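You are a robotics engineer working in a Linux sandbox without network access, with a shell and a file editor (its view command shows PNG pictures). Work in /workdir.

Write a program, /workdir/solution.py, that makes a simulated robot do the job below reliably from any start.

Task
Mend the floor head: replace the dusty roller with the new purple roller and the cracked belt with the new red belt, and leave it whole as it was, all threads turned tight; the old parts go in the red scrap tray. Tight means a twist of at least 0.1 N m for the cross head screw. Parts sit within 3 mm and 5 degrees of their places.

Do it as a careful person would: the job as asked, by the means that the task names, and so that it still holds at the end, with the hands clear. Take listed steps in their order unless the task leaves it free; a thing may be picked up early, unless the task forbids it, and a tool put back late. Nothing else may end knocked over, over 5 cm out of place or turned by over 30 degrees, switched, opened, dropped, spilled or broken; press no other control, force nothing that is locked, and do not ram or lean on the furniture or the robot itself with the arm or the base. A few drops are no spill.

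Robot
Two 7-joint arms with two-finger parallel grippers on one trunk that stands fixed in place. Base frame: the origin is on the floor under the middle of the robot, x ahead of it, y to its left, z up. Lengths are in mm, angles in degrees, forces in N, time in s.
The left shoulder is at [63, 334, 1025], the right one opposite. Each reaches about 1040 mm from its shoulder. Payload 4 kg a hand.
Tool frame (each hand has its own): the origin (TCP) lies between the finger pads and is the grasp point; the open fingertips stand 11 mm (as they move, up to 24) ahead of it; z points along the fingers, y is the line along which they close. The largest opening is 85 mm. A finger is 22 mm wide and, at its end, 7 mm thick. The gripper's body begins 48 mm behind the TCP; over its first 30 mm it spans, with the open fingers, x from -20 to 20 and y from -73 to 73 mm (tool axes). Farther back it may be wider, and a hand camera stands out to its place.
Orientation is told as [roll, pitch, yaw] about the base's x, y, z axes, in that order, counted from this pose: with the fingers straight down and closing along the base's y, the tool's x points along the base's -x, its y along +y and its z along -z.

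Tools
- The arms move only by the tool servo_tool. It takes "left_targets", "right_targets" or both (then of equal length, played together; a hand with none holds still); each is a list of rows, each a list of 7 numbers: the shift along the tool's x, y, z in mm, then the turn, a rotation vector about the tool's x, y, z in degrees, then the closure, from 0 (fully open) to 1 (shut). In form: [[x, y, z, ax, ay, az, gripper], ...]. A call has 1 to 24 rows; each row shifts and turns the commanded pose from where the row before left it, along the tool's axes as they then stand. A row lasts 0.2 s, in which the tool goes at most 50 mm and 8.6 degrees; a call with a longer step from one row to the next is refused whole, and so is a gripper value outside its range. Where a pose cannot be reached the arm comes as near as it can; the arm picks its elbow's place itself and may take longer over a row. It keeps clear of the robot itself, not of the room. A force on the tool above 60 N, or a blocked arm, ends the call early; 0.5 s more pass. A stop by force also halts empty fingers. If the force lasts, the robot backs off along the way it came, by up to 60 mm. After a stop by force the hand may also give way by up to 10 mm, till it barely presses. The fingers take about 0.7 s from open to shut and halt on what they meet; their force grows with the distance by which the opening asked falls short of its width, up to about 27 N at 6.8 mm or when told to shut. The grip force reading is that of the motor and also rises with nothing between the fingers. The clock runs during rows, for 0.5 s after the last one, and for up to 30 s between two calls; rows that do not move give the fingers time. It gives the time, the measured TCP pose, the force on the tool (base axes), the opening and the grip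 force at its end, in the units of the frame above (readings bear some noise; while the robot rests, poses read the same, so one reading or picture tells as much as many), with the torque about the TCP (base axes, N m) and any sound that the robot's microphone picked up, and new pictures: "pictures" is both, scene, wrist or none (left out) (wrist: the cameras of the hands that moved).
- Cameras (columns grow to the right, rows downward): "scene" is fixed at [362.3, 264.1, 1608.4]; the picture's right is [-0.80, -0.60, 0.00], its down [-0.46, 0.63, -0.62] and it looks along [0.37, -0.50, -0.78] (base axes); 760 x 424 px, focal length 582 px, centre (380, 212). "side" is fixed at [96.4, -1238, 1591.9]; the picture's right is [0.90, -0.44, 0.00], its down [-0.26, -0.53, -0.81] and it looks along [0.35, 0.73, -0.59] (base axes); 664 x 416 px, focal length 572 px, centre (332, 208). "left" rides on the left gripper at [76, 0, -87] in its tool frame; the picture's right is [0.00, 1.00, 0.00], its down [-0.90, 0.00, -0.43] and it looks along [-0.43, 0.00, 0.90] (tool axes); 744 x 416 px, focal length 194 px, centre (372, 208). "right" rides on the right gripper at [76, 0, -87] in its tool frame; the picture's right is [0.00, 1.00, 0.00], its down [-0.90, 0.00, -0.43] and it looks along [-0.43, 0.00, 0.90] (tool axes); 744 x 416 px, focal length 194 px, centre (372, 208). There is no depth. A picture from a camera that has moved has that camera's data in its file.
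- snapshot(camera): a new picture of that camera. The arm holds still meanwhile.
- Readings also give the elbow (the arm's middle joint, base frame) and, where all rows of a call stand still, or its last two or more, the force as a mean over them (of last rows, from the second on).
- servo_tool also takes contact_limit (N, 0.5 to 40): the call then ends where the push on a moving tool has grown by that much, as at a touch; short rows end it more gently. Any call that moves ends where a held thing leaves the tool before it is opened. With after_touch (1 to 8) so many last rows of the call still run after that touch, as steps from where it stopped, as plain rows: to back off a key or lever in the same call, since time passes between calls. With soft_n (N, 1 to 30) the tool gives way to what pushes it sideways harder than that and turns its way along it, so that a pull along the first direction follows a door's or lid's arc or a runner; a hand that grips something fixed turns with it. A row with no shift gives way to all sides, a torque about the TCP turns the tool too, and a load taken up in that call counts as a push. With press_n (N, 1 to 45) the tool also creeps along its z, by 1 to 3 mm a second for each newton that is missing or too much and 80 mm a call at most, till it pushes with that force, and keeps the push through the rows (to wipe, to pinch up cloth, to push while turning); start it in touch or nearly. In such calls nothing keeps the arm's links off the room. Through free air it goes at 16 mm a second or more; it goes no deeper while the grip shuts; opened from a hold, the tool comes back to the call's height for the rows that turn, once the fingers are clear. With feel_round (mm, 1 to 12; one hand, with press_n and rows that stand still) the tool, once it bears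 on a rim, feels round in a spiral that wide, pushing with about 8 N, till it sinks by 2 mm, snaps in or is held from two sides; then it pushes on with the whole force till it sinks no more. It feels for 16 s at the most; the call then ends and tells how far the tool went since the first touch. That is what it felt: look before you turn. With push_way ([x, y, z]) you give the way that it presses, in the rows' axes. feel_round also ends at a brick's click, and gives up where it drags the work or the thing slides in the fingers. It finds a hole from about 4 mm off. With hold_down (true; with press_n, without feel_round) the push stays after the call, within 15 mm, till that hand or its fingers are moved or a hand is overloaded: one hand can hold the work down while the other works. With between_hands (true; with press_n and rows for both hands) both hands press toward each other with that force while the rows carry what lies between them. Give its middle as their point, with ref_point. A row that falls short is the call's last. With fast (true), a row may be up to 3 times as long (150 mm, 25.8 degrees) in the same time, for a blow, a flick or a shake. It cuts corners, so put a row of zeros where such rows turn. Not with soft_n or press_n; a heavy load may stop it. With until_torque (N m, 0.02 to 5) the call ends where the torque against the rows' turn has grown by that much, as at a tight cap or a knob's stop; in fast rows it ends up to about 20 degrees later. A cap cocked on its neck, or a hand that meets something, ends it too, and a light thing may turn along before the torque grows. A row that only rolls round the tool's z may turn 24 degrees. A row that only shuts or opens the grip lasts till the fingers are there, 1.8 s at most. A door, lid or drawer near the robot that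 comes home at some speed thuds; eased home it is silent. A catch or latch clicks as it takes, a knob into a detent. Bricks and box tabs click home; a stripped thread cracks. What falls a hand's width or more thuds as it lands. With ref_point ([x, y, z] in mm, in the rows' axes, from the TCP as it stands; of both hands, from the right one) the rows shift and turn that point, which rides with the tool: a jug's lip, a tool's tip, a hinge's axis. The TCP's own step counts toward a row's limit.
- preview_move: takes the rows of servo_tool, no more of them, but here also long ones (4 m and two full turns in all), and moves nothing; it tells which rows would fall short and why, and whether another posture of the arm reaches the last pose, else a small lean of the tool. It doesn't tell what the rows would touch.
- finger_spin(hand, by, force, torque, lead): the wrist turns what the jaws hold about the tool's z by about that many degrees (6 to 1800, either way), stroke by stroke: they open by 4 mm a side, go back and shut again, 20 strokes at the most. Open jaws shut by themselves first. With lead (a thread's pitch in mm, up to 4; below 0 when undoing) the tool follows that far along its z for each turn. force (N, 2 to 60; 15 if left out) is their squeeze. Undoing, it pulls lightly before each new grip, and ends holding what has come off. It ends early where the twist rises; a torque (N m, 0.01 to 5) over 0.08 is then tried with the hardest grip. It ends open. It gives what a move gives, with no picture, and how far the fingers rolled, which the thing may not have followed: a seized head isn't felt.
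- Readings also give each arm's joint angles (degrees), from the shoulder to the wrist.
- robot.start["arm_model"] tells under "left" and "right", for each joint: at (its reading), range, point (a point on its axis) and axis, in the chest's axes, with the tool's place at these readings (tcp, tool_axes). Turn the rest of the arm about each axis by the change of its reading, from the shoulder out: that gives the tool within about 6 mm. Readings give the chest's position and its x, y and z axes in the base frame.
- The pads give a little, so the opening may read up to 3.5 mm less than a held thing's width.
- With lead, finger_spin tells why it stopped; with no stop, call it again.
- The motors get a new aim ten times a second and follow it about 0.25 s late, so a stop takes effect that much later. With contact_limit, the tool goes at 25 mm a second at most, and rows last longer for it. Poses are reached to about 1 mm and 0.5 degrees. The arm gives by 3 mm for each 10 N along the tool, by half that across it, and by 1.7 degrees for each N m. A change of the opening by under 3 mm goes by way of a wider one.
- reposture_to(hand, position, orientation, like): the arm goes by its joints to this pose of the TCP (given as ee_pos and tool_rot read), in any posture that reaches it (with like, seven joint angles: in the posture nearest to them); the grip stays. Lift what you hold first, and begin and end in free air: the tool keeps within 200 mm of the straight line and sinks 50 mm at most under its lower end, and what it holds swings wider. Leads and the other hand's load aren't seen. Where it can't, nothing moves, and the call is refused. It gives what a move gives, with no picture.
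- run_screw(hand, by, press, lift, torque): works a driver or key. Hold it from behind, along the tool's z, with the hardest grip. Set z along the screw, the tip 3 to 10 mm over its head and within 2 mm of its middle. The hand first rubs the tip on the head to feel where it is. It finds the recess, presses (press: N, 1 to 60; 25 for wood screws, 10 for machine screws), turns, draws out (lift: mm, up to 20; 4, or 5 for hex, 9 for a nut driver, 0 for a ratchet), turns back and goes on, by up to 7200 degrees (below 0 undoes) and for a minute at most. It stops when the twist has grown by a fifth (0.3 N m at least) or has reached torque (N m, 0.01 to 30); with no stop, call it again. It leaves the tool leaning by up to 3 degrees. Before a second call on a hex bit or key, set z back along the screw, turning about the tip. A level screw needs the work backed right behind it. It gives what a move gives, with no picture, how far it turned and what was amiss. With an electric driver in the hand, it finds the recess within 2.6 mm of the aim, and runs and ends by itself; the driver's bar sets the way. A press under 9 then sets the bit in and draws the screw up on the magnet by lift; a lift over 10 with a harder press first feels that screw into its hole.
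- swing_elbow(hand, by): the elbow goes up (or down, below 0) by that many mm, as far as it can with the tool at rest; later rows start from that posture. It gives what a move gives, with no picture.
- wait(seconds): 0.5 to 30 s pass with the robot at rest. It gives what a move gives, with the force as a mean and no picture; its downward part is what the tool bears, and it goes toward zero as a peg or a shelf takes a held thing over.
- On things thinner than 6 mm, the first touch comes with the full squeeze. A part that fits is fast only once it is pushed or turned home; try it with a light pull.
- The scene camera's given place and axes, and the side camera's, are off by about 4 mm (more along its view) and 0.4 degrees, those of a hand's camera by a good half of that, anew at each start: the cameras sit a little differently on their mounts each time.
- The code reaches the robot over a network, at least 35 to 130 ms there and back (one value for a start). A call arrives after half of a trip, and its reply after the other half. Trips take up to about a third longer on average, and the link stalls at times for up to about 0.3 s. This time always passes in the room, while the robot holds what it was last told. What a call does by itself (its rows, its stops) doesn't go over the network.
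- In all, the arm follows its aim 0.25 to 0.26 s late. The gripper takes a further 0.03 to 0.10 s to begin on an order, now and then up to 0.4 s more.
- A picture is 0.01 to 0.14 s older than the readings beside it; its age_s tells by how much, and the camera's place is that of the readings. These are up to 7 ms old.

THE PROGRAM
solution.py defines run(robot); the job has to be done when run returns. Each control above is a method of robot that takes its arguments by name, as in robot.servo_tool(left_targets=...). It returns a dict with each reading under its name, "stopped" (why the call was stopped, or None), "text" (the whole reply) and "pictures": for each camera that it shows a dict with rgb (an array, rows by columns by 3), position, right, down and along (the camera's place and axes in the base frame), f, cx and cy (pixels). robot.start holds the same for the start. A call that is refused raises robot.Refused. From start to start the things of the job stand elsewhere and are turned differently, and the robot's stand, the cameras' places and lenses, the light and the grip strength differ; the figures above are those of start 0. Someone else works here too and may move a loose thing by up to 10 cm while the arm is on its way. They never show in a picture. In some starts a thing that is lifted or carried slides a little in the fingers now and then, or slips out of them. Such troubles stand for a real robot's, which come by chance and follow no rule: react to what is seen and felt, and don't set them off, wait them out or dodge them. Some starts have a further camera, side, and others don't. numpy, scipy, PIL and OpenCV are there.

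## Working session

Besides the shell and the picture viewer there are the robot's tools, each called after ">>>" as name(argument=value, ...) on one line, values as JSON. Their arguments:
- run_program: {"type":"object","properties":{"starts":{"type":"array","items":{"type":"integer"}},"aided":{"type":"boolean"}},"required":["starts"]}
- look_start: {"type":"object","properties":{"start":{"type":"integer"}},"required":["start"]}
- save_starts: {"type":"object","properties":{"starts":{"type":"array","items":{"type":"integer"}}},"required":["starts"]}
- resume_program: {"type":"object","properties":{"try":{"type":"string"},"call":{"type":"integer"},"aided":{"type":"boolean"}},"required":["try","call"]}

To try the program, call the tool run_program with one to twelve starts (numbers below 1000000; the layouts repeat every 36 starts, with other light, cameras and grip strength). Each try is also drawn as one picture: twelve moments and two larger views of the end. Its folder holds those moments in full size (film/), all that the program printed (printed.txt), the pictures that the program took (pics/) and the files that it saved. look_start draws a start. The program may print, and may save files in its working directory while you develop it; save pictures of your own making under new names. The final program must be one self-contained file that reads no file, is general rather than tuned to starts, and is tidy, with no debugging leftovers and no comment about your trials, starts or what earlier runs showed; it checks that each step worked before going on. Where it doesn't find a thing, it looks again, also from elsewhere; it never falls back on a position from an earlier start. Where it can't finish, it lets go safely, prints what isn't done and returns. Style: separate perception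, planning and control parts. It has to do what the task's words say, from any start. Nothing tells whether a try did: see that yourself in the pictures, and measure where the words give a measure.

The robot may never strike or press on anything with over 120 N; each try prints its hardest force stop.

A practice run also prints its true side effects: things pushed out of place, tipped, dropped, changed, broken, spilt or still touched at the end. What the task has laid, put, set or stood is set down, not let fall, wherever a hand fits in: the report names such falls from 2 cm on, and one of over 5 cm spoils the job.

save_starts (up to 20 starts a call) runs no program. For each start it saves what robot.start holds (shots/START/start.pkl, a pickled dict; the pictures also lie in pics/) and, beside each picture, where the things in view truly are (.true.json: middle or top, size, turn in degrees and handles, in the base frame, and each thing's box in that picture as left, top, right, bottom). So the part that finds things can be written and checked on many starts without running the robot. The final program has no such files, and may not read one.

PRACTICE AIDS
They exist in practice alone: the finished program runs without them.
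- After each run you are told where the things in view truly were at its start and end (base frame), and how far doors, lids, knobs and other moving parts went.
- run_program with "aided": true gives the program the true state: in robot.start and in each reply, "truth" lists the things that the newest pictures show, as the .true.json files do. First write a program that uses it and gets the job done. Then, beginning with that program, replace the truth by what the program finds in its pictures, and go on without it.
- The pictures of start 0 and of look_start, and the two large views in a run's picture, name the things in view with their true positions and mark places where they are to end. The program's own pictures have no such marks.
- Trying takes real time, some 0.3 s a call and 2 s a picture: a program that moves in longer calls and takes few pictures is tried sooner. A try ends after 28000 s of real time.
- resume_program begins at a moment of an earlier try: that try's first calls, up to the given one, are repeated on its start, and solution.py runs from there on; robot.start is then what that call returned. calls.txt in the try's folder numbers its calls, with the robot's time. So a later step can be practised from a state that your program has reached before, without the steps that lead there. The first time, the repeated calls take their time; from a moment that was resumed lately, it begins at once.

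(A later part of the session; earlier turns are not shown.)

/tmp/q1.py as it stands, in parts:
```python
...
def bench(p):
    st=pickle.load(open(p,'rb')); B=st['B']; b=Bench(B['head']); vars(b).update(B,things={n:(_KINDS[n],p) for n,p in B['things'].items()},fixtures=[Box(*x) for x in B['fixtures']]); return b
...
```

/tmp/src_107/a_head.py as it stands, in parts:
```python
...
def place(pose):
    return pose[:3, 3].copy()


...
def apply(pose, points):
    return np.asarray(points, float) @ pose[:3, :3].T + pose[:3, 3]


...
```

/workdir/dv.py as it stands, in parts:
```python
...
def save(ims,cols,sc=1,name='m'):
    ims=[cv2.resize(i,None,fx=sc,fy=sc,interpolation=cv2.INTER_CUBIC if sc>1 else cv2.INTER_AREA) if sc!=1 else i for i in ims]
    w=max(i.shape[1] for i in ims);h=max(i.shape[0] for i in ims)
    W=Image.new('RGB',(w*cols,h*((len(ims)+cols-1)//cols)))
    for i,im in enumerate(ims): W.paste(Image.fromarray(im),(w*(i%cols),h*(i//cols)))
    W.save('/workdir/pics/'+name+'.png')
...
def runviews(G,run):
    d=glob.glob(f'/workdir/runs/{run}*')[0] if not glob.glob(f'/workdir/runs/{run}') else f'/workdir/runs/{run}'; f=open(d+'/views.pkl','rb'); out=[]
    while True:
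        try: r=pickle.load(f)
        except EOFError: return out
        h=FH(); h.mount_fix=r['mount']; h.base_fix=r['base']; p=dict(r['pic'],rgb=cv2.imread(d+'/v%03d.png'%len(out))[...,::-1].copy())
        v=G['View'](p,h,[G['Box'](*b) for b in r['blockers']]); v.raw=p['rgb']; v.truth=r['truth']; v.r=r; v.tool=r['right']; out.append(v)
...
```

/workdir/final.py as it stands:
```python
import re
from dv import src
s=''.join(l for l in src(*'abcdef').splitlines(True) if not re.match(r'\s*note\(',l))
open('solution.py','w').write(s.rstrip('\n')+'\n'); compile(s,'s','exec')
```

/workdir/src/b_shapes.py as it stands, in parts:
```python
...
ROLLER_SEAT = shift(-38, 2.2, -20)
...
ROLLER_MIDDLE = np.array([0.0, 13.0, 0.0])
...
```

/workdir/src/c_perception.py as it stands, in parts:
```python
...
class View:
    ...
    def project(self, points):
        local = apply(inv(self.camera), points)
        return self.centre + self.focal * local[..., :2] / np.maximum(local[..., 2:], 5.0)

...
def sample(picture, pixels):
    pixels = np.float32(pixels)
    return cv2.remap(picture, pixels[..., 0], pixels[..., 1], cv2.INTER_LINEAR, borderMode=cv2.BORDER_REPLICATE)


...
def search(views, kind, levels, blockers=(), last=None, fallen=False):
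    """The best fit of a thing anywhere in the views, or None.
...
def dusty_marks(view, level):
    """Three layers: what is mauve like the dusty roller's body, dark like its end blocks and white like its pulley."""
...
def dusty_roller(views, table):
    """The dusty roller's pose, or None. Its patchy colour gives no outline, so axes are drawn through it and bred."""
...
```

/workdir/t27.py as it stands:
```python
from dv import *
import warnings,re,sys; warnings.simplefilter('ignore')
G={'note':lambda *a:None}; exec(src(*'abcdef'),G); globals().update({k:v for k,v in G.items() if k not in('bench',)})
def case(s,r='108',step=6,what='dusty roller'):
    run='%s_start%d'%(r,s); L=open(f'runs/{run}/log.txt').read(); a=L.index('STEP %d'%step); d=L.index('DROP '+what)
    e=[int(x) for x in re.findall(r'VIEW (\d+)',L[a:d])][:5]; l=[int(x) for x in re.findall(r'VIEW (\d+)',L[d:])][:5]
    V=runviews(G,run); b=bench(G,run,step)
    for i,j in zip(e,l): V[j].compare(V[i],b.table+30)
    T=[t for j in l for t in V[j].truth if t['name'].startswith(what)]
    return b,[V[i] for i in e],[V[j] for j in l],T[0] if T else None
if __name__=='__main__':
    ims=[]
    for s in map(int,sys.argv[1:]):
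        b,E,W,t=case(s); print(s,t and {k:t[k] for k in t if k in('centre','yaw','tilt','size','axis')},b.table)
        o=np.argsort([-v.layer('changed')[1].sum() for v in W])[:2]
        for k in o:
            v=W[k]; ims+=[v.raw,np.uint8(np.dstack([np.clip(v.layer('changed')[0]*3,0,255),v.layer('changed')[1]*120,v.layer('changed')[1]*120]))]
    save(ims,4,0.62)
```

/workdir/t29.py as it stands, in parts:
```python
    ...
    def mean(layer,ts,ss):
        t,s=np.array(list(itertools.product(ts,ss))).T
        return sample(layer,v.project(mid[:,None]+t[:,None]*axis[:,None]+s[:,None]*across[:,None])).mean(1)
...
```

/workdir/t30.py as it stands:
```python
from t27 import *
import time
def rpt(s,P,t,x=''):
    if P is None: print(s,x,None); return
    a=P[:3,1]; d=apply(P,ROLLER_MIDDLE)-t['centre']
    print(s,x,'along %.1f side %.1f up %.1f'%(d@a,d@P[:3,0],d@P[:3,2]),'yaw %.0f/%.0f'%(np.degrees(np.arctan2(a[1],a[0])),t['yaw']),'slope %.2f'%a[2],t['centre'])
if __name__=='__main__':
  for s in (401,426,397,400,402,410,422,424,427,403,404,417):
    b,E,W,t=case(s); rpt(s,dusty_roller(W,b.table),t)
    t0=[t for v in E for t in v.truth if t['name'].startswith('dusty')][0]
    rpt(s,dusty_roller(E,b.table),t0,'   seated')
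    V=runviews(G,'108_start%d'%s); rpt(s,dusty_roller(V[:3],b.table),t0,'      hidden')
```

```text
truly, parts that move: blue mailer right inner wall turns from 90 (shut) to 0 (open) degrees: 0 at the start, 0 to 0 on the way, 0 at the end; blue mailer right front ear turns from 90 (shut) to 0 (open) degrees: -0 at the start, -0 to -0 on the way, -0 at the end; blue mailer right wall top turns from 90 (shut) to 0 (open) degrees: 0 at the start, 0 to 0 on the way, 0 at the end; blue mailer right outer wall turns from 90 (shut) to 0 (open) degrees: -0 at the start, -0 to -0 on the way, -0 at the end; blue mailer front wall turns from 90 (shut) to 0 (open) degrees: 0 at the start, 0 to 0 on the way, 0 at the end; blue mailer right back ear turns from 90 (shut) to 0 (open) degrees: 0 at the start, 0 to 0 on the way, 0 at the end; way bar (green end pushed in: it drives in; red: o slides from -5 (shut) to 5 (open) mm: -5 at the start, -5 to -5 on the way, -5 at the end; electric cross screwdriver shaft turns from 0 (shut) to 360 (open) degrees: 0 at the start, 0 to 11573.1 on the way, 11573.1 at the end
FAILED ['6:fingers missed the dusty rolle', '6:left arm was stopped (stopped ']

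start 402: the program ran to its end; ended at 583 s after 316 calls; force stops 0; side effects: none; picture: runs/109_start402/film.png
truly, at the start (base frame, mm): purple roller middle [552.0, -248.0, 743.0], turned -90.0 degrees; red belt middle [535.0, -479.0, 724.0], turned -5.0 degrees; yellow belt cover middle [685.0, -146.0, 767.0], turned -90.0 degrees; grey sole plate middle [685.0, -263.0, 786.0], turned -90.0 degrees; cross head screw middle [693.0, -188.0, 781.0], turned -90.0 degrees; cross head screw middle [693.0, -354.0, 781.0], turned -90.0 degrees; dusty roller middle [647.0, -253.0, 760.0], turned -90.0 degrees; scrap top [658.0, -570.0, 724.0], turned -90.0 degrees; electric cross screwdriver middle [829.0, -460.0, 879.0], turned -90.0 degrees; red scrap tray middle [658.0, -570.0, 732.0], turned -90.0 degrees; address label middle [713.0, 250.0, 795.0], turned -90.0 degrees; way bar (green end pushed in: it drives in; red: o middle [834.0, -460.0, 828.0], slid to -5.0 (shut -5.0, open 5.0); yellow bristle strip middle [610.0, -725.0, 785.0], turned -90.0 degrees; green bristle strip middle [660.0, -725.0, 785.0], turned -90.0 degrees
truly, at the end (base frame, mm): purple roller middle [552.0, -248.0, 743.0], turned -90.0 degrees; red belt middle [535.0, -479.0, 724.0], turned -9.0 degrees; yellow belt cover middle [645.0, -42.0, 747.0], turned -90.0 degrees; grey sole plate middle [751.0, -281.0, 792.0], turned -90.0 degrees; cross head screw middle [758.0, -207.0, 787.0], turned -30.0 degrees; cross head screw middle [759.0, -373.0, 787.0], turned 53.0 degrees; cross head screw middle [806.0, -224.0, 788.0], turned -128.0 degrees; cross head screw middle [807.0, -359.0, 788.0], turned -146.0 degrees; dusty roller middle [656.0, -591.0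, 743.0], turned -179.0 degrees; cracked belt middle [659.0, -542.0, 737.0], turned -89.0 degrees; scrap top [659.0, -568.0, 724.0], turned -89.0 degrees; red scrap tray middle [659.0, -568.0, 732.0], turned -89.0 degrees; green bristle strip middle [660.0, -725.0, 785.0], turned -90.0 degrees; yellow bristle strip middle [610.0, -725.0, 785.0], turned -90.0 degrees; green bristle strip middle [710.0, -725.0, 785.0], turned -90.0 degrees; yellow bristle strip middle [760.0, -725.0, 785.0], turned -90.0 degrees
truly, parts that move: way bar (green end pushed in: it drives in; red: o slides from -5 (shut) to 5 (open) mm: -5 at the start, -5 to -5 on the way, -5 at the end; blue mailer right front ear turns from 90 (shut) to 0 (open) degrees: -0 at the start, -0 to -0 on the way, -0 at the end; blue mailer right wall top turns from 90 (shut) to 0 (open) degrees: 0 at the start, 0 to 0 on the way, 0 at the end; blue mailer right inner wall turns from 90 (shut) to 0 (open) degrees: 0 at the start, 0 to 0 on the way, 0 at the end; blue mailer right outer wall turns from 90 (shut) to 0 (open) degrees: -0 at the start, -0 to -0 on the way, -0 at the end; blue mailer front wall turns from 90 (shut) to 0 (open) degrees: 0 at the start, 0 to 0 on the way, 0 at the end; electric cross screwdriver shaft turns from 0 (shut) to 360 (open) degrees: 0 at the start, 0 to 11757.7 on the way, 11757.7 at the end; blue mailer right back ear turns from 90 (shut) to 0 (open) degrees: 0 at the start, 0 to 0 on the way, 0 at the end
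ok 4

start 403: the program ran to its end; ended at 640 s after 343 calls; force stops 0; side effects: fh roll worn is still touched; picture: runs/109_start403/film.png
truly, at the start (base frame, mm): purple roller middle [552.0, -248.0, 743.0], turned -90.0 degrees; red belt middle [500.0, -442.0, 724.0], turned 11.0 degrees; yellow belt cover middle [685.0, -146.0, 767.0], turned -90.0 degrees; grey sole plate middle [685.0, -263.0, 786.0], turned -90.0 degrees; cross head screw middle [693.0, -188.0, 781.0], turned -90.0 degrees; cross head screw middle [693.0, -354.0, 781.0], turned -90.0 degrees; cross head screw middle [741.0, -205.0, 781.0], turned -90.0 degrees; dusty roller middle [647.0, -253.0, 760.0], turned -90.0 degrees; scrap top [658.0, -570.0, 724.0], turned -90.0 degrees; yellow bristle strip middle [610.0, -725.0, 785.0], turned -90.0 degrees; red scrap tray middle [658.0, -570.0, 732.0], turned -90.0 degrees; green bristle strip middle [660.0, -725.0, 785.0], turned -90.0 degrees; electric cross screwdriver middle [829.0, -460.0, 879.0], turned -90.0 degrees; green bristle strip middle [710.0, -725.0, 785.0], turned -90.0 degrees; way bar (green end pushed in: it drives in; red: o middle [834.0, -460.0, 828.0], slid to -5.0 (shut -5.0, open 5.0); yellow bristle strip middle [760.0, -725.0, 785.0], turned -90.0 degrees
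truly, at the end (base frame, mm): purple roller middle [552.0, -248.0, 743.0], turned -90.0 degrees; red belt middle [500.0, -442.0, 724.0], turned 11.0 degrees; yellow belt cover middle [644.0, -43.0, 747.0], turned -90.0 degrees; grey sole plate middle [751.0, -281.0, 792.0], turned -90.0 degrees; cross head screw middle [759.0, -206.0, 787.0], turned 57.0 degrees; cross head screw middle [758.0, -372.0, 787.0], turned 158.0 degrees; cross head screw middle [807.0, -223.0, 788.0], turned -86.0 degrees; cross head screw middle [806.0, -358.0, 788.0], turned 170.0 degrees; dusty roller middle [647.0, -254.0, 760.0], turned -90.0 degrees; cracked belt middle [660.0, -544.0, 737.0], turned -90.0 degrees; scrap top [658.0, -570.0, 724.0], turned -90.0 degrees; electric cross screwdriver middle [829.0, -459.0, 879.0], turned -90.0 degrees; way bar (green end pushed in: it drives in; red: o middle [834.0, -460.0, 828.0], slid to -5.0 (shut -5.0, open 5.0); leaflet middle [906.0, -162.0, 868.0], turned -89.0 degrees; electric cross screwdriver shaft middle [828.0, -460.0, 775.0], turned to 11848.5 degrees (shut 0.0, open 360.0); red scrap tray middle [658.0, -570.0, 732.0], turned -90.0 degrees
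truly, parts that move: way bar (green end pushed in: it drives in; red: o slides from -5 (shut) to 5 (open) mm: -5 at the start, -5 to -5 on the way, -5 at the end; blue mailer right front ear turns from 90 (shut) to 0 (open) degrees: -0 at the start, -0 to -0 on the way, -0 at the end; blue mailer right wall top turns from 90 (shut) to 0 (open) degrees: 0 at the start, 0 to 0 on the way, 0 at the end; blue mailer right inner wall turns from 90 (shut) to 0 (open) degrees: 0 at the start, 0 to 0 on the way, 0 at the end; blue mailer right outer wall turns from 90 (shut) to 0 (open) degrees: -0 at the start, -0 to -0 on the way, -0 at the end; electric cross screwdriver shaft turns from 0 (shut) to 360 (open) degrees: 0 at the start, 0 to 11848.5 on the way, 11848.5 at the end; blue mailer front wall turns from 90 (shut) to 0 (open) degrees: 0 at the start, 0 to 0 on the way, 0 at the end
FAILED ['6:fingers missed the dusty rolle', '6:fingers missed the dusty rolle']

start 410: the program ran to its end; ended at 630 s after 343 calls; force stops 0; side effects: fh roll worn is still touched; picture: runs/109_start410/film.png
truly, at the start (base frame, mm): purple roller middle [552.0, -248.0, 743.0], turned -90.0 degrees; red belt middle [627.0, -402.0, 733.0], turned -84.0 degrees; yellow belt cover middle [685.0, -146.0, 767.0], turned -90.0 degrees; grey sole plate middle [685.0, -263.0, 786.0], turned -90.0 degrees; dusty roller middle [647.0, -253.0, 760.0], turned -90.0 degrees; scrap top [658.0, -570.0, 724.0], turned -90.0 degrees; electric cross screwdriver middle [829.0, -460.0, 879.0], turned -90.0 degrees; red scrap tray middle [658.0, -570.0, 732.0], turned -90.0 degrees; way bar (green end pushed in: it drives in; red: o middle [834.0, -460.0, 828.0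], slid to -5.0 (shut -5.0, open 5.0); address label middle [713.0, 250.0, 795.0], turned -90.0 degrees; yellow bristle strip middle [610.0, -725.0, 785.0], turned -90.0 degrees; electric cross screwdriver shaft middle [828.0, -460.0, 775.0], turned to 0.0 degrees (shut 0.0, open 360.0); green bristle strip middle [660.0, -725.0, 785.0], turned -90.0 degrees; leaflet middle [894.0, -168.0, 868.0], turned -87.0 degrees
truly, at the end (base frame, mm): purple roller middle [552.0, -248.0, 743.0], turned -90.0 degrees; red belt middle [627.0, -402.0, 733.0], turned -84.0 degrees; yellow belt cover middle [645.0, -43.0, 747.0], turned -90.0 degrees; grey sole plate middle [754.0, -282.0, 792.0], turned -90.0 degrees; cross head screw middle [761.0, -207.0, 788.0], turned 135.0 degrees; cross head screw middle [761.0, -373.0, 787.0], turned -66.0 degrees; cross head screw middle [809.0, -224.0, 788.0], turned 153.0 degrees; cross head screw middle [809.0, -359.0, 788.0], turned 132.0 degrees; dusty roller middle [647.0, -254.0, 760.0], turned -90.0 degrees; cracked belt middle [657.0, -545.0, 737.0], turned -89.0 degrees; scrap top [658.0, -569.0, 724.0], turned -90.0 degrees; electric cross screwdriver middle [830.0, -458.0, 879.0], turned -91.0 degrees; leaflet middle [894.0, -168.0, 868.0], turned -87.0 degrees; way bar (green end pushed in: it drives in; red: o middle [834.0, -459.0, 828.0], slid to -5.0 (shut -5.0, open 5.0); electric cross screwdriver shaft middle [828.0, -460.0, 775.0], turned to 11312.1 degrees (shut 0.0, open 360.0); red scrap tray middle [658.0, -569.0, 732.0], turned -90.0 degrees
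truly, parts that move: way bar (green end pushed in: it drives in; red: o slides from -5 (shut) to 5 (open) mm: -5 at the start, -5 to -5 on the way, -5 at the end; electric cross screwdriver shaft turns from 0 (shut) to 360 (open) degrees: 0 at the start, 0 to 11312.1 on the way, 11312.1 at the end; blue mailer right front ear turns from 90 (shut) to 0 (open) degrees: -0 at the start, -0 to -0 on the way, -0 at the end; blue mailer right wall top turns from 90 (shut) to 0 (open) degrees: 0 at the start, 0 to 0 on the way, 0 at the end; blue mailer right inner wall turns from 90 (shut) to 0 (open) degrees: 0 at the start, 0 to 0 on the way, 0 at the end; blue mailer right outer wall turns from 90 (shut) to 0 (open) degrees: -0 at the start, -0 to -0 on the way, -0 at the end; blue mailer front wall turns from 90 (shut) to 0 (open) degrees: 0 at the start, 0 to 0 on the way, 0 at the end; blue mailer right back ear turns from 90 (shut) to 0 (open) degrees: 0 at the start, 0 to 0 on the way, 0 at the end
FAILED ['6:left arm was stopped (stopped ', '6:left arm was stopped (stopped ']

start 405: the program ran to its end; ended at 728 s after 369 calls; force stops 0; side effects: fh roll worn is still touched; picture: runs/109_start405/film.png
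truly, at the start (base frame, mm): purple roller middle [552.0, -248.0, 743.0], turned -90.0 degrees; red belt middle [842.0, -364.0, 724.0], turned -87.0 degrees; yellow belt cover middle [685.0, -146.0, 767.0], turned -90.0 degrees; grey sole plate middle [685.0, -263.0, 786.0], turned -90.0 degrees; cross head screw middle [693.0, -188.0, 781.0], turned -90.0 degrees; cross head screw middle [741.0, -205.0, 781.0], turned -90.0 degrees; dusty roller middle [647.0, -253.0, 760.0], turned -90.0 degrees; scrap top [658.0, -570.0, 724.0], turned -90.0 degrees
truly, at the end (base frame, mm): purple roller middle [552.0, -248.0, 743.0], turned -90.0 degrees; red belt middle [598.0, -47.0, 724.0], turned 153.0 degrees; yellow belt cover middle [622.0, 38.0, 747.0], turned -90.0 degrees; grey sole plate middle [753.0, -280.0, 792.0], turned -90.0 degrees; cross head screw middle [760.0, -205.0, 787.0], turned -15.0 degrees; cross head screw middle [761.0, -371.0, 787.0], turned 72.0 degrees; cross head screw middle [808.0, -222.0, 788.0], turned 79.0 degrees; cross head screw middle [808.0, -357.0, 788.0], turned -148.0 degrees; dusty roller middle [647.0, -254.0, 760.0], turned -90.0 degrees; cracked belt middle [660.0, -543.0, 737.0], turned -89.0 degrees; scrap top [658.0, -569.0, 724.0], turned -90.0 degrees; electric cross screwdriver middle [829.0, -458.0, 879.0], turned -90.0 degrees; way bar (green end pushed in: it drives in; red: o middle [833.0, -459.0, 828.0], slid to -5.0 (shut -5.0, open 5.0); electric cross screwdriver shaft middle [828.0, -460.0, 775.0], turned to 11956.3 degrees (shut 0.0, open 360.0); leaflet middle [935.0, -155.0, 868.0], turned -90.0 degrees; red scrap tray middle [658.0, -569.0, 732.0], turned -90.0 degrees
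truly, parts that move: blue mailer right front ear turns from 90 (shut) to 0 (open) degrees: -0 at the start, -0 to -0 on the way, -0 at the end; blue mailer right wall top turns from 90 (shut) to 0 (open) degrees: 0 at the start, 0 to 0 on the way, 0 at the end; blue mailer right inner wall turns from 90 (shut) to 0 (open) degrees: 0 at the start, 0 to 0 on the way, 0 at the end; blue mailer right outer wall turns from 90 (shut) to 0 (open) degrees: -0 at the start, -0 to -0 on the way, -0 at the end; blue mailer front wall turns from 90 (shut) to 0 (open) degrees: 0 at the start, 0 to 0 on the way, 0 at the end; blue mailer right back ear turns from 90 (shut) to 0 (open) degrees: 0 at the start, 0 to 0 on the way, 0 at the end; way bar (green end pushed in: it drives in; red: o slides from -5 (shut) to 5 (open) mm: -5 at the start, -5 to -5 on the way, -5 at the end; electric cross screwdriver shaft turns from 0 (shut) to 360 (open) degrees: 0 at the start, 0 to 11956.3 on the way, 11956.3 at the end
FAILED ['6:fingers missed the dusty rolle', '6:left arm was stopped (stopped ']

start 406: the program ran to its end; ended at 516 s after 279 calls; force stops 0; side effects: none; picture: runs/109_start406/film.png
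truly, at the start (base frame, mm): purple roller middle [674.0, -68.0, 738.0], turned 6.0 degrees; red belt middle [584.0, -435.0, 741.0], turned -90.0 degrees; yellow belt cover middle [685.0, -146.0, 767.0], turned -90.0 degrees; grey sole plate middle [685.0, -263.0, 786.0], turned -90.0 degrees; dusty roller middle [647.0, -253.0, 760.0], turned -90.0 degrees; scrap top [658.0, -570.0, 724.0], turned -90.0 degrees; electric cross screwdriver middle [829.0, -460.0, 879.0], turned -90.0 degrees; red scrap tray middle [658.0, -570.0, 732.0], turned -90.0 degrees; yellow bristle strip middle [610.0, -725.0, 785.0], turned -90.0 degrees; address label middle [713.0, 250.0, 795.0], turned -90.0 degrees; green bristle strip middle [660.0, -725.0, 785.0], turned -90.0 degrees; electric cross screwdriver shaft middle [828.0, -460.0, 775.0], turned to 0.0 degrees (shut 0.0, open 360.0); green bristle strip middle [710.0, -725.0, 785.0], turned -90.0 degrees
truly, at the end (base frame, mm): purple roller middle [674.0, -68.0, 738.0], turned 6.0 degrees; red belt middle [584.0, -435.0, 741.0], turned -90.0 degrees; yellow belt cover middle [635.0, 30.0, 747.0], turned -90.0 degrees; grey sole plate middle [750.0, -281.0, 792.0], turned -90.0 degrees; cross head screw middle [758.0, -206.0, 787.0], turned -148.0 degrees; cross head screw middle [758.0, -372.0, 787.0], turned 69.0 degrees; cross head screw middle [807.0, -223.0, 788.0], turned -123.0 degrees; cross head screw middle [806.0, -358.0, 788.0], turned -138.0 degrees; dusty roller middle [654.0, -584.0, 742.0], turned -179.0 degrees; cracked belt middle [660.0, -540.0, 737.0], turned -90.0 degrees; scrap top [658.0, -570.0, 724.0], turned -90.0 degrees; red scrap tray middle [658.0, -570.0, 732.0], turned -90.0 degrees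; green bristle strip middle [660.0, -725.0, 785.0], turned -90.0 degrees; yellow bristle strip middle [610.0, -725.0, 785.0], turned -90.0 degrees; green bristle strip middle [710.0, -725.0, 785.0], turned -90.0 degrees; yellow bristle strip middle [760.0, -725.0, 785.0], turned -90.0 degrees
truly, parts that move: electric cross screwdriver shaft turns from 0 (shut) to 360 (open) degrees: 0 at the start, 0 to 11642.1 on the way, 11642.1 at the end; blue mailer right front ear turns from 90 (shut) to 0 (open) degrees: -0 at the start, -0 to -0 on the way, -0 at the end; blue mailer right wall top turns from 90 (shut) to 0 (open) degrees: 0 at the start, 0 to 0 on the way, 0 at the end; blue mailer right inner wall turns from 90 (shut) to 0 (open) degrees: 0 at the start, 0 to 0 on the way, 0 at the end; blue mailer right outer wall turns from 90 (shut) to 0 (open) degrees: -0 at the start, -0 to -0 on the way, -0 at the end; blue mailer front wall turns from 90 (shut) to 0 (open) degrees: 0 at the start, 0 to 0 on the way, 0 at the end; blue mailer right back ear turns from 90 (shut) to 0 (open) degrees: 0 at the start, 0 to 0 on the way, 0 at the end; way bar (green end pushed in: it drives in; red: o slides from -5 (shut) to 5 (open) mm: -5 at the start, -5 to -5 on the way, -5 at the end
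ok 2
```

```bash
cd /workdir && python final.py; for s in 401 422 424 426 427 402 406 410; do echo == $s; sed -n '/STEP 6/,$p' runs/109_start$s/log.txt | grep "SPOT dusty\|SETBACK\|DROP" | cut -c1-150 | head -9; done
```

```text
== 401
SPOT dusty roller [ 646.8 -299.7  768.3] [ 1.6 -0.  -1.3] | T [647, -303, 760] -90.0 0
SETBACK the fingers missed the dusty roller
SPOT dusty roller [ 646.8 -299.6  769. ] [ 1.3 -0.  -1. ] | T [647, -303, 760] -90.0 0
SETBACK the fingers missed the dusty roller
SPOT dusty roller [ 646.9 -299.4  766.5] [ 2.3 -0.  -1.1] | T [647, -303, 760] -90.0 0
SETBACK the fingers missed the dusty roller
SPOT dusty roller [ 647.3 -299.8  767. ] [ 2.5 -0.  -1.5] | T [647, -303, 760] -90.0 0
SETBACK the fingers missed the dusty roller
SPOT dusty roller [ 646.6 -299.7  766.8] [ 2.4 -0.  -1.1] | T [647, -303, 760] -90.0 0
== 422
SPOT dusty roller [ 648.7 -249.   768.3] [ 1. -0. -1.] | T [647, -253, 760] -90.0 0
SETBACK the left arm was stopped (stopped in row 2 (left hand): the held thing left the tool; the commanded pose is now the measured one)
SPOT dusty roller [ 648.7 -249.5  766.4] [ 2.3 -0.  -1.1] | T [647, -253, 760] -90.0 0
SETBACK the fingers missed the dusty roller
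SPOT dusty roller [ 648.9 -249.7  765.6] [ 2.6 -0.  -1.4] | T [647, -253, 760] -90.0 0
SETBACK the fingers missed the dusty roller
SPOT dusty roller [ 649.2 -250.5  765.9] [ 3.2 -0.  -1.2] | T [647, -253, 760] -90.0 0
SETBACK the left arm was stopped (stopped in row 2 (left hand): the held thing left the tool; the commanded pose is now the measured one)
SPOT dusty roller [ 649.1 -250.   765.7] [ 2.5 -0.  -0.8] | T [647, -253, 760] -90.0 0
== 424
SPOT dusty roller [ 649.3 -300.5  766.1] [ 2.7 -0.  -1.1] | T [647, -303, 760] -90.0 0
SETBACK the left arm was stopped (stopped in row 2 (left hand): the held thing left the tool; the commanded pose is now the measured one)
SPOT dusty roller [ 648.9 -302.3  768.5] [ 2.  -0.  -1.1] | T [646, -304, 760] -90.0 0
SETBACK the left arm was stopped (stopped in row 2 (left hand): the held thing left the tool; the commanded pose is now the measured one)
SPOT dusty roller [ 648.6 -301.8  767.9] [ 1.4 -0.  -1.2] | T [646, -304, 760] -90.0 0
SETBACK the fingers missed the dusty roller
SPOT dusty roller [ 648.9 -302.7  768.5] [ 2.4 -0.  -1.3] | T [647, -304, 760] -90.0 0
SETBACK the fingers missed the dusty roller
SPOT dusty roller [ 648.8 -306.7  768.1] [ 4.3 -0.  -0.7] | T [647, -304, 760] -90.0 0
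== 426
SPOT dusty roller [ 647.3 -302.9  769. ] [ 2.6 -0.  -1.5] | T [647, -303, 760] -90.0 0
SETBACK the fingers missed the dusty roller
SPOT dusty roller [ 646.3 -302.1  764.5] [2.3 0.  0.1] | T [647, -304, 760] -90.0 0
SETBACK the fingers missed the dusty roller
SPOT dusty roller [ 646.2 -301.3  762.4] [-0.3 -0.   0. ] | T [647, -304, 760] -90.0 0
DROP dusty roller [ 643.8 -622.   821.5]
SETBACK the DROP of dusty roller
SPOT dusty roller [ 654.6 -654.4  744.6] [ -0.6   0.6 -89.4] | T [651, -654, 742] -179.0 169
== 427
SPOT dusty roller [ 649.1 -250.5  767.4] [ 1.5 -0.  -1.1] | T [647, -253, 760] -90.0 0
SETBACK the fingers missed the dusty roller
SPOT dusty roller [ 648.7 -251.6  767.6] [ 1.6 -0.  -1.3] | T [647, -254, 760] -90.0 0
SETBACK the fingers missed the dusty roller
SPOT dusty roller [ 648.9 -250.   767.8] [ 0.7 -0.  -1.3] | T [647, -254, 760] -90.0 0
SETBACK the fingers missed the dusty roller
SPOT dusty roller [ 648.8 -250.2  767.9] [ 0.8 -0.  -1.5] | T [647, -254, 760] -90.0 0
SETBACK the fingers missed the dusty roller
SPOT dusty roller [ 648.7 -250.1  768.1] [ 0.8 -0.  -1.5] | T [647, -254, 760] -90.0 0
== 402
SPOT dusty roller [ 649.2 -250.6  765.6] [ 2.9 -0.  -1. ] | T [647, -253, 760] -90.0 0
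SETBACK the fingers missed the dusty roller
SPOT dusty roller [ 649.4 -250.8  765.9] [ 2.6 -0.  -1.3] | T [647, -254, 760] -90.0 0
SETBACK the fingers missed the dusty roller
SPOT dusty roller [ 649.  -253.9  766.1] [ 4.  -0.  -0.3] | T [647, -254, 760] -90.0 0
SETBACK the fingers missed the dusty roller
SPOT dusty roller [ 648.4 -249.6  762.6] [-0.8  0.  -0. ] | T [647, -254, 760] -90.0 0
DROP dusty roller [ 645.8 -534.7  806.5]
SETBACK the DROP of dusty roller
== 406
SPOT dusty roller [ 646.  -248.1  765.9] [-1.4  0.  -0.1] | T [647, -253, 760] -90.0 0
DROP dusty roller [ 639.9 -285.4  832.2]
SETBACK the DROP of dusty roller
SPOT dusty roller [ 646.  -250.5  779.3] [8.9 0.  0.3] | T [647, -253, 774] -90.0 8
SETBACK the fingers missed the dusty roller
SPOT dusty roller [ 645.4 -250.   776.4] [6.6 0.  0.7] | T [647, -253, 774] -90.0 7
== 410
SPOT dusty roller [ 649.5 -250.5  767.8] [ 1.2 -0.  -1.3] | T [647, -253, 760] -90.0 0
SETBACK the fingers missed the dusty roller
SPOT dusty roller [ 650.7 -251.   750.6] [10.2  0.2  2.7] | T [647, -253, 760] -90.0 0
SETBACK the fingers missed the dusty roller
SPOT dusty roller [ 649.1 -251.5  765.8] [ 2.7 -0.  -1. ] | T [647, -254, 760] -90.0 0
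SETBACK the fingers missed the dusty roller
SPOT dusty roller [ 649.3 -251.5  766.5] [ 2.3 -0.  -1.4] | T [647, -254, 760] -90.0 0
SETBACK the fingers missed the dusty roller
SPOT dusty roller [ 649.3 -251.8  764.9] [ 3.2 -0.  -1.3] | T [647, -254, 760] -90.0 0
```

```bash
cd /workdir && cat > t31.py <<'E'
from t30 import *
def cases(run):
    L=open(f'runs/{run}/log.txt').read().split('\n'); V=runviews(G,run); b=bench(G,run,6); vs=[]
    for l in L:
        m=re.search(r'VIEW (\d+)',l)
        if m: vs.append(int(m.group(1)))
        if l.startswith('SPOT dusty'):
            W=[V[i] for i in vs[-4:]]; T=[t for v in W for t in v.truth if t['name'].startswith('dusty')]
            if T: yield b,W,T[0]
if __name__=='__main__':
    ims=[]
    for s in (401,427,402):
        b,W,t=next(cases('109_start%d'%s)); P=dusty_roller(W,b.table); rpt(s,P,t)
        for v in W:
            a=v.raw.copy(); m=np.uint8(dusty_marks(v,740)*[255,120,255]).copy()
            for im in (a,m):
                for Q,c in ((P,(255,255,0)),(b.head@ROLLER_SEAT,(0,255,255))):
                    for y in (-91,0,91,116): cv2.circle(im,tuple(np.int32(v.project(apply(Q,(0,y,0)))).tolist()),2,c,-1)
            ims+=[a[:330,170:570],m[:330,170:570]]
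    save(ims,4,1)
E
python t31.py
```

```text
401  along 3.5 side -0.2 up 8.2 yaw 89/-90 slope 0.03 [647.0, -303.0, 760.0]
427  along 2.7 side 2.0 up 7.3 yaw 89/-90 slope 0.03 [647.0, -253.0, 760.0]
402  along 2.7 side 2.2 up 5.5 yaw 89/-90 slope 0.05 [647.0, -253.0, 760.0]
```

View /workdir/pics/m.png

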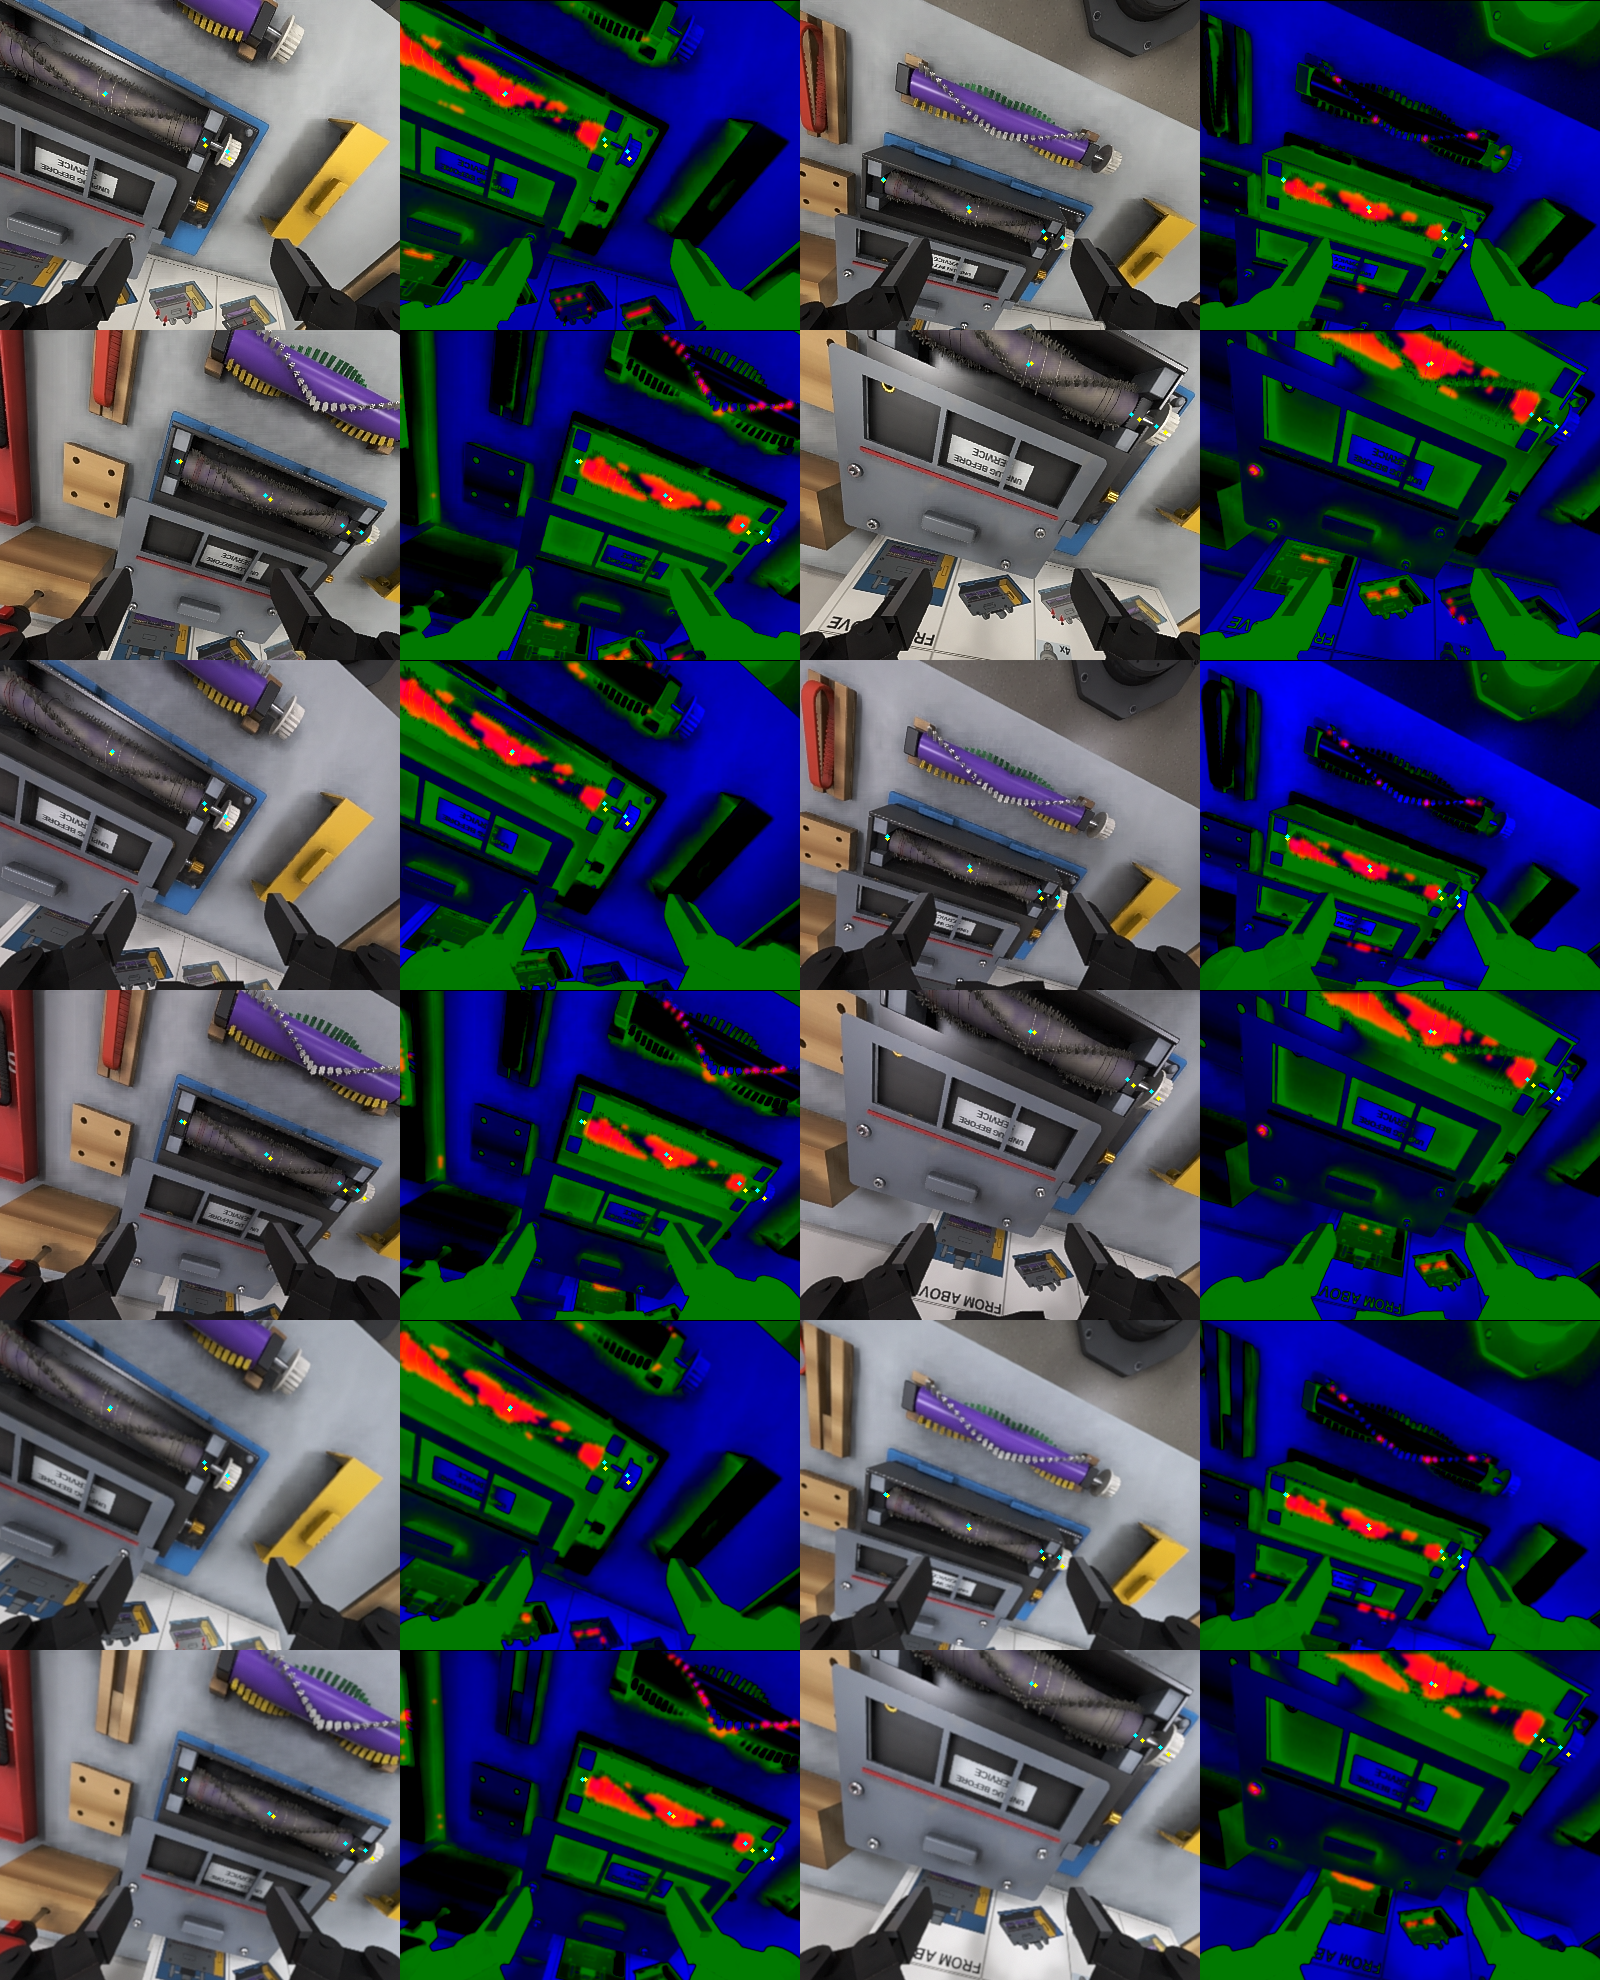

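```bash
cd /workdir && cat > t32.py <<'E'
from t31 import *
from multiprocessing import Pool
D=[]
for s in (401,426,397,400,402,410,422,424,403):
    b,E,W,t=case(s); D.append(('108_%d'%s,b,W,t))
for s in (401,422,426,402,406,410):
    seen=set()
    for b,W,t in cases('109_start%d'%s):
        k=tuple(np.round(np.array(t['centre'])/6))
        if k not in seen: seen.add(k); D.append(('109_%d'%s,b,W,t))
def mk(wb,wp,ring):
    def dusty_match(view, marks, middles, axes):
        across = np.cross(axes, middles - place(view.camera))
        frames = np.stack([axes, across / norm(across, axis=1, keepdims=True)], axis=1)
        def seen(layer, *offsets):
            points = middles[:, None] + np.array(list(itertools.product(*offsets))) @ frames
            return sample(marks, view.project(points))[..., layer].mean(1)
        along = np.linspace(-80, 80, 14)
        body = seen(0, along, (-10, 0, 10)) - 0.7 * seen(0, along, (-22, 22))
        return body * (2 + wb*seen(1, (-91, 91), (-7, 7)) + wp*(seen(2, (114, 120), (-11,0, 11))-ring*seen(2,(117,),(-20,20)))) / 2
    return dusty_match
VAR=[(1,1,0),(1,3,1),(1,6,1),(1,3,0.5)]
def job(i):
    cv2.setNumThreads(0); n,b,W,t=D[i]; o='%s %s'%(n,np.int32(t['centre']))
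    for v in VAR:
        G['dusty_match']=mk(*v); P=dusty_roller(W,b.table)
        if P is None: o+=' | None'; continue
        d=(apply(P,ROLLER_MIDDLE)-t['centre'])@P[:3,:3]; o+=' | %4.1f %4.1f %4.1f s%.2f'%(d[1],d[0],d[2],P[2,1])
    return o
cv2.setNumThreads(0)
with Pool(4) as p: print('\n'.join(p.map(job,range(len(D)))))
E
nproc; time timeout 300 python t32.py
```

```text
2
108_401 [ 637 -447  744] |  2.0  0.7 -0.5 s-0.12 | -0.4  0.6 -0.2 s-0.07 | -0.5  0.7 -0.2 s-0.06 |  0.1  0.5  0.0 s-0.08
108_426 [ 681 -653  749] | -1.9  0.7  3.3 s0.18 | -3.4 -0.0  4.1 s0.19 |  3.8  4.0 -0.2 s0.15 | -1.3  1.2  3.0 s0.17
108_397 [ 669 -446  754] |  2.8 -0.6  1.5 s0.14 | -1.3  0.2 -0.1 s0.19 |  0.9  1.5  1.7 s0.21 |  2.9 -0.6  1.6 s0.14
108_400 [ 646 -256  787] |  4.4  0.5  2.5 s-0.00 |  4.1  0.7  2.9 s0.01 |  3.8  0.8  3.4 s0.02 |  4.0  0.5  2.8 s0.00
108_402 [ 590 -501  743] | 31.4 -1.6  2.4 s-0.12 | 31.8 -0.5  1.7 s-0.12 | 31.8 -0.3  1.8 s-0.12 | 31.8 -0.5  1.6 s-0.11
108_410 [ 622 -416  764] | -2.5  0.7  4.0 s0.25 | -2.3  0.9  3.8 s0.25 |  1.7  0.9  0.9 s0.30 | -2.3  0.7  3.9 s0.25
108_422 [ 647 -247  780] |  3.1  1.0 -2.6 s0.27 |  3.1  0.3 -2.3 s0.29 |  3.0  0.4 -1.0 s0.28 |  2.8  1.6  4.5 s0.24
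108_424 [ 636 -298  791] |  1.1  1.8 -1.2 s0.12 |  0.6  2.0 -1.1 s0.13 |  0.9  1.2 -0.5 s0.14 |  2.7  1.5 -1.4 s0.18
108_403 [ 647 -244  779] |  3.1  2.3 -6.8 s0.36 |  2.9  2.3 -6.7 s0.36 |  2.1  1.8  0.7 s0.31 |  3.0  2.1 -6.7 s0.36
109_401 [ 647 -303  760] |  3.5 -0.2  8.1 s0.02 |  4.5 -0.7  2.1 s-0.01 |  4.7 -0.5  1.3 s-0.00 |  3.0 -0.2  7.8 s0.03
109_422 [ 647 -253  760] |  4.1  1.7  8.1 s0.02 |  4.1  0.7  3.5 s-0.03 |  4.4  1.0  3.4 s-0.03 |  3.7  1.9  7.3 s0.02
109_426 [ 647 -303  760] |  1.0  0.3  8.8 s0.04 |  3.0 -0.6  2.3 s-0.01 |  2.1 -0.6  1.8 s0.01 |  2.4 -0.7  2.3 s-0.00
109_426 [ 647 -304  760] |  0.7  0.0  7.6 s0.03 |  3.3 -0.9  2.4 s-0.01 |  3.4 -0.7  2.5 s-0.01 |  2.4  0.1  5.2 s0.05
109_426 [ 651 -654  742] |  3.8  0.4  2.0 s-0.03 |  4.3  0.2  1.5 s-0.04 |  6.0  0.9 -0.7 s-0.02 |  4.5  0.5  2.6 s-0.04
109_402 [ 647 -253  760] |  3.2  2.2  5.3 s0.05 |  3.3  1.6  2.5 s-0.02 |  3.2  1.4  2.3 s-0.01 |  2.8  2.2  5.0 s0.04
109_402 [ 678 -492  739] |  3.6  0.4 -1.5 s0.05 |  3.8  0.1 -3.0 s0.03 |  3.8  0.1 -3.1 s0.03 |  3.5  0.3 -2.9 s0.04
109_406 [ 647 -253  760] |  4.5 -0.2  6.3 s0.03 |  2.3 -1.1  3.6 s0.04 |  2.3 -1.2  4.0 s0.04 |  3.8 -0.1  5.9 s0.05
109_406 [ 647 -253  774] |  3.7 -0.7  2.6 s0.12 |  4.4 -0.9  4.4 s0.13 |  4.3 -0.7  4.6 s0.13 |  4.0 -1.0  4.3 s0.13
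109_410 [ 647 -253  760] |  2.8  2.3  7.4 s0.01 |  3.2  1.8  4.0 s-0.03 |  3.0  1.7  1.5 s-0.01 |  2.2  2.6  5.3 s0.04
real	1m46.532s
user	2m24.416s
sys	0m1.964s
```

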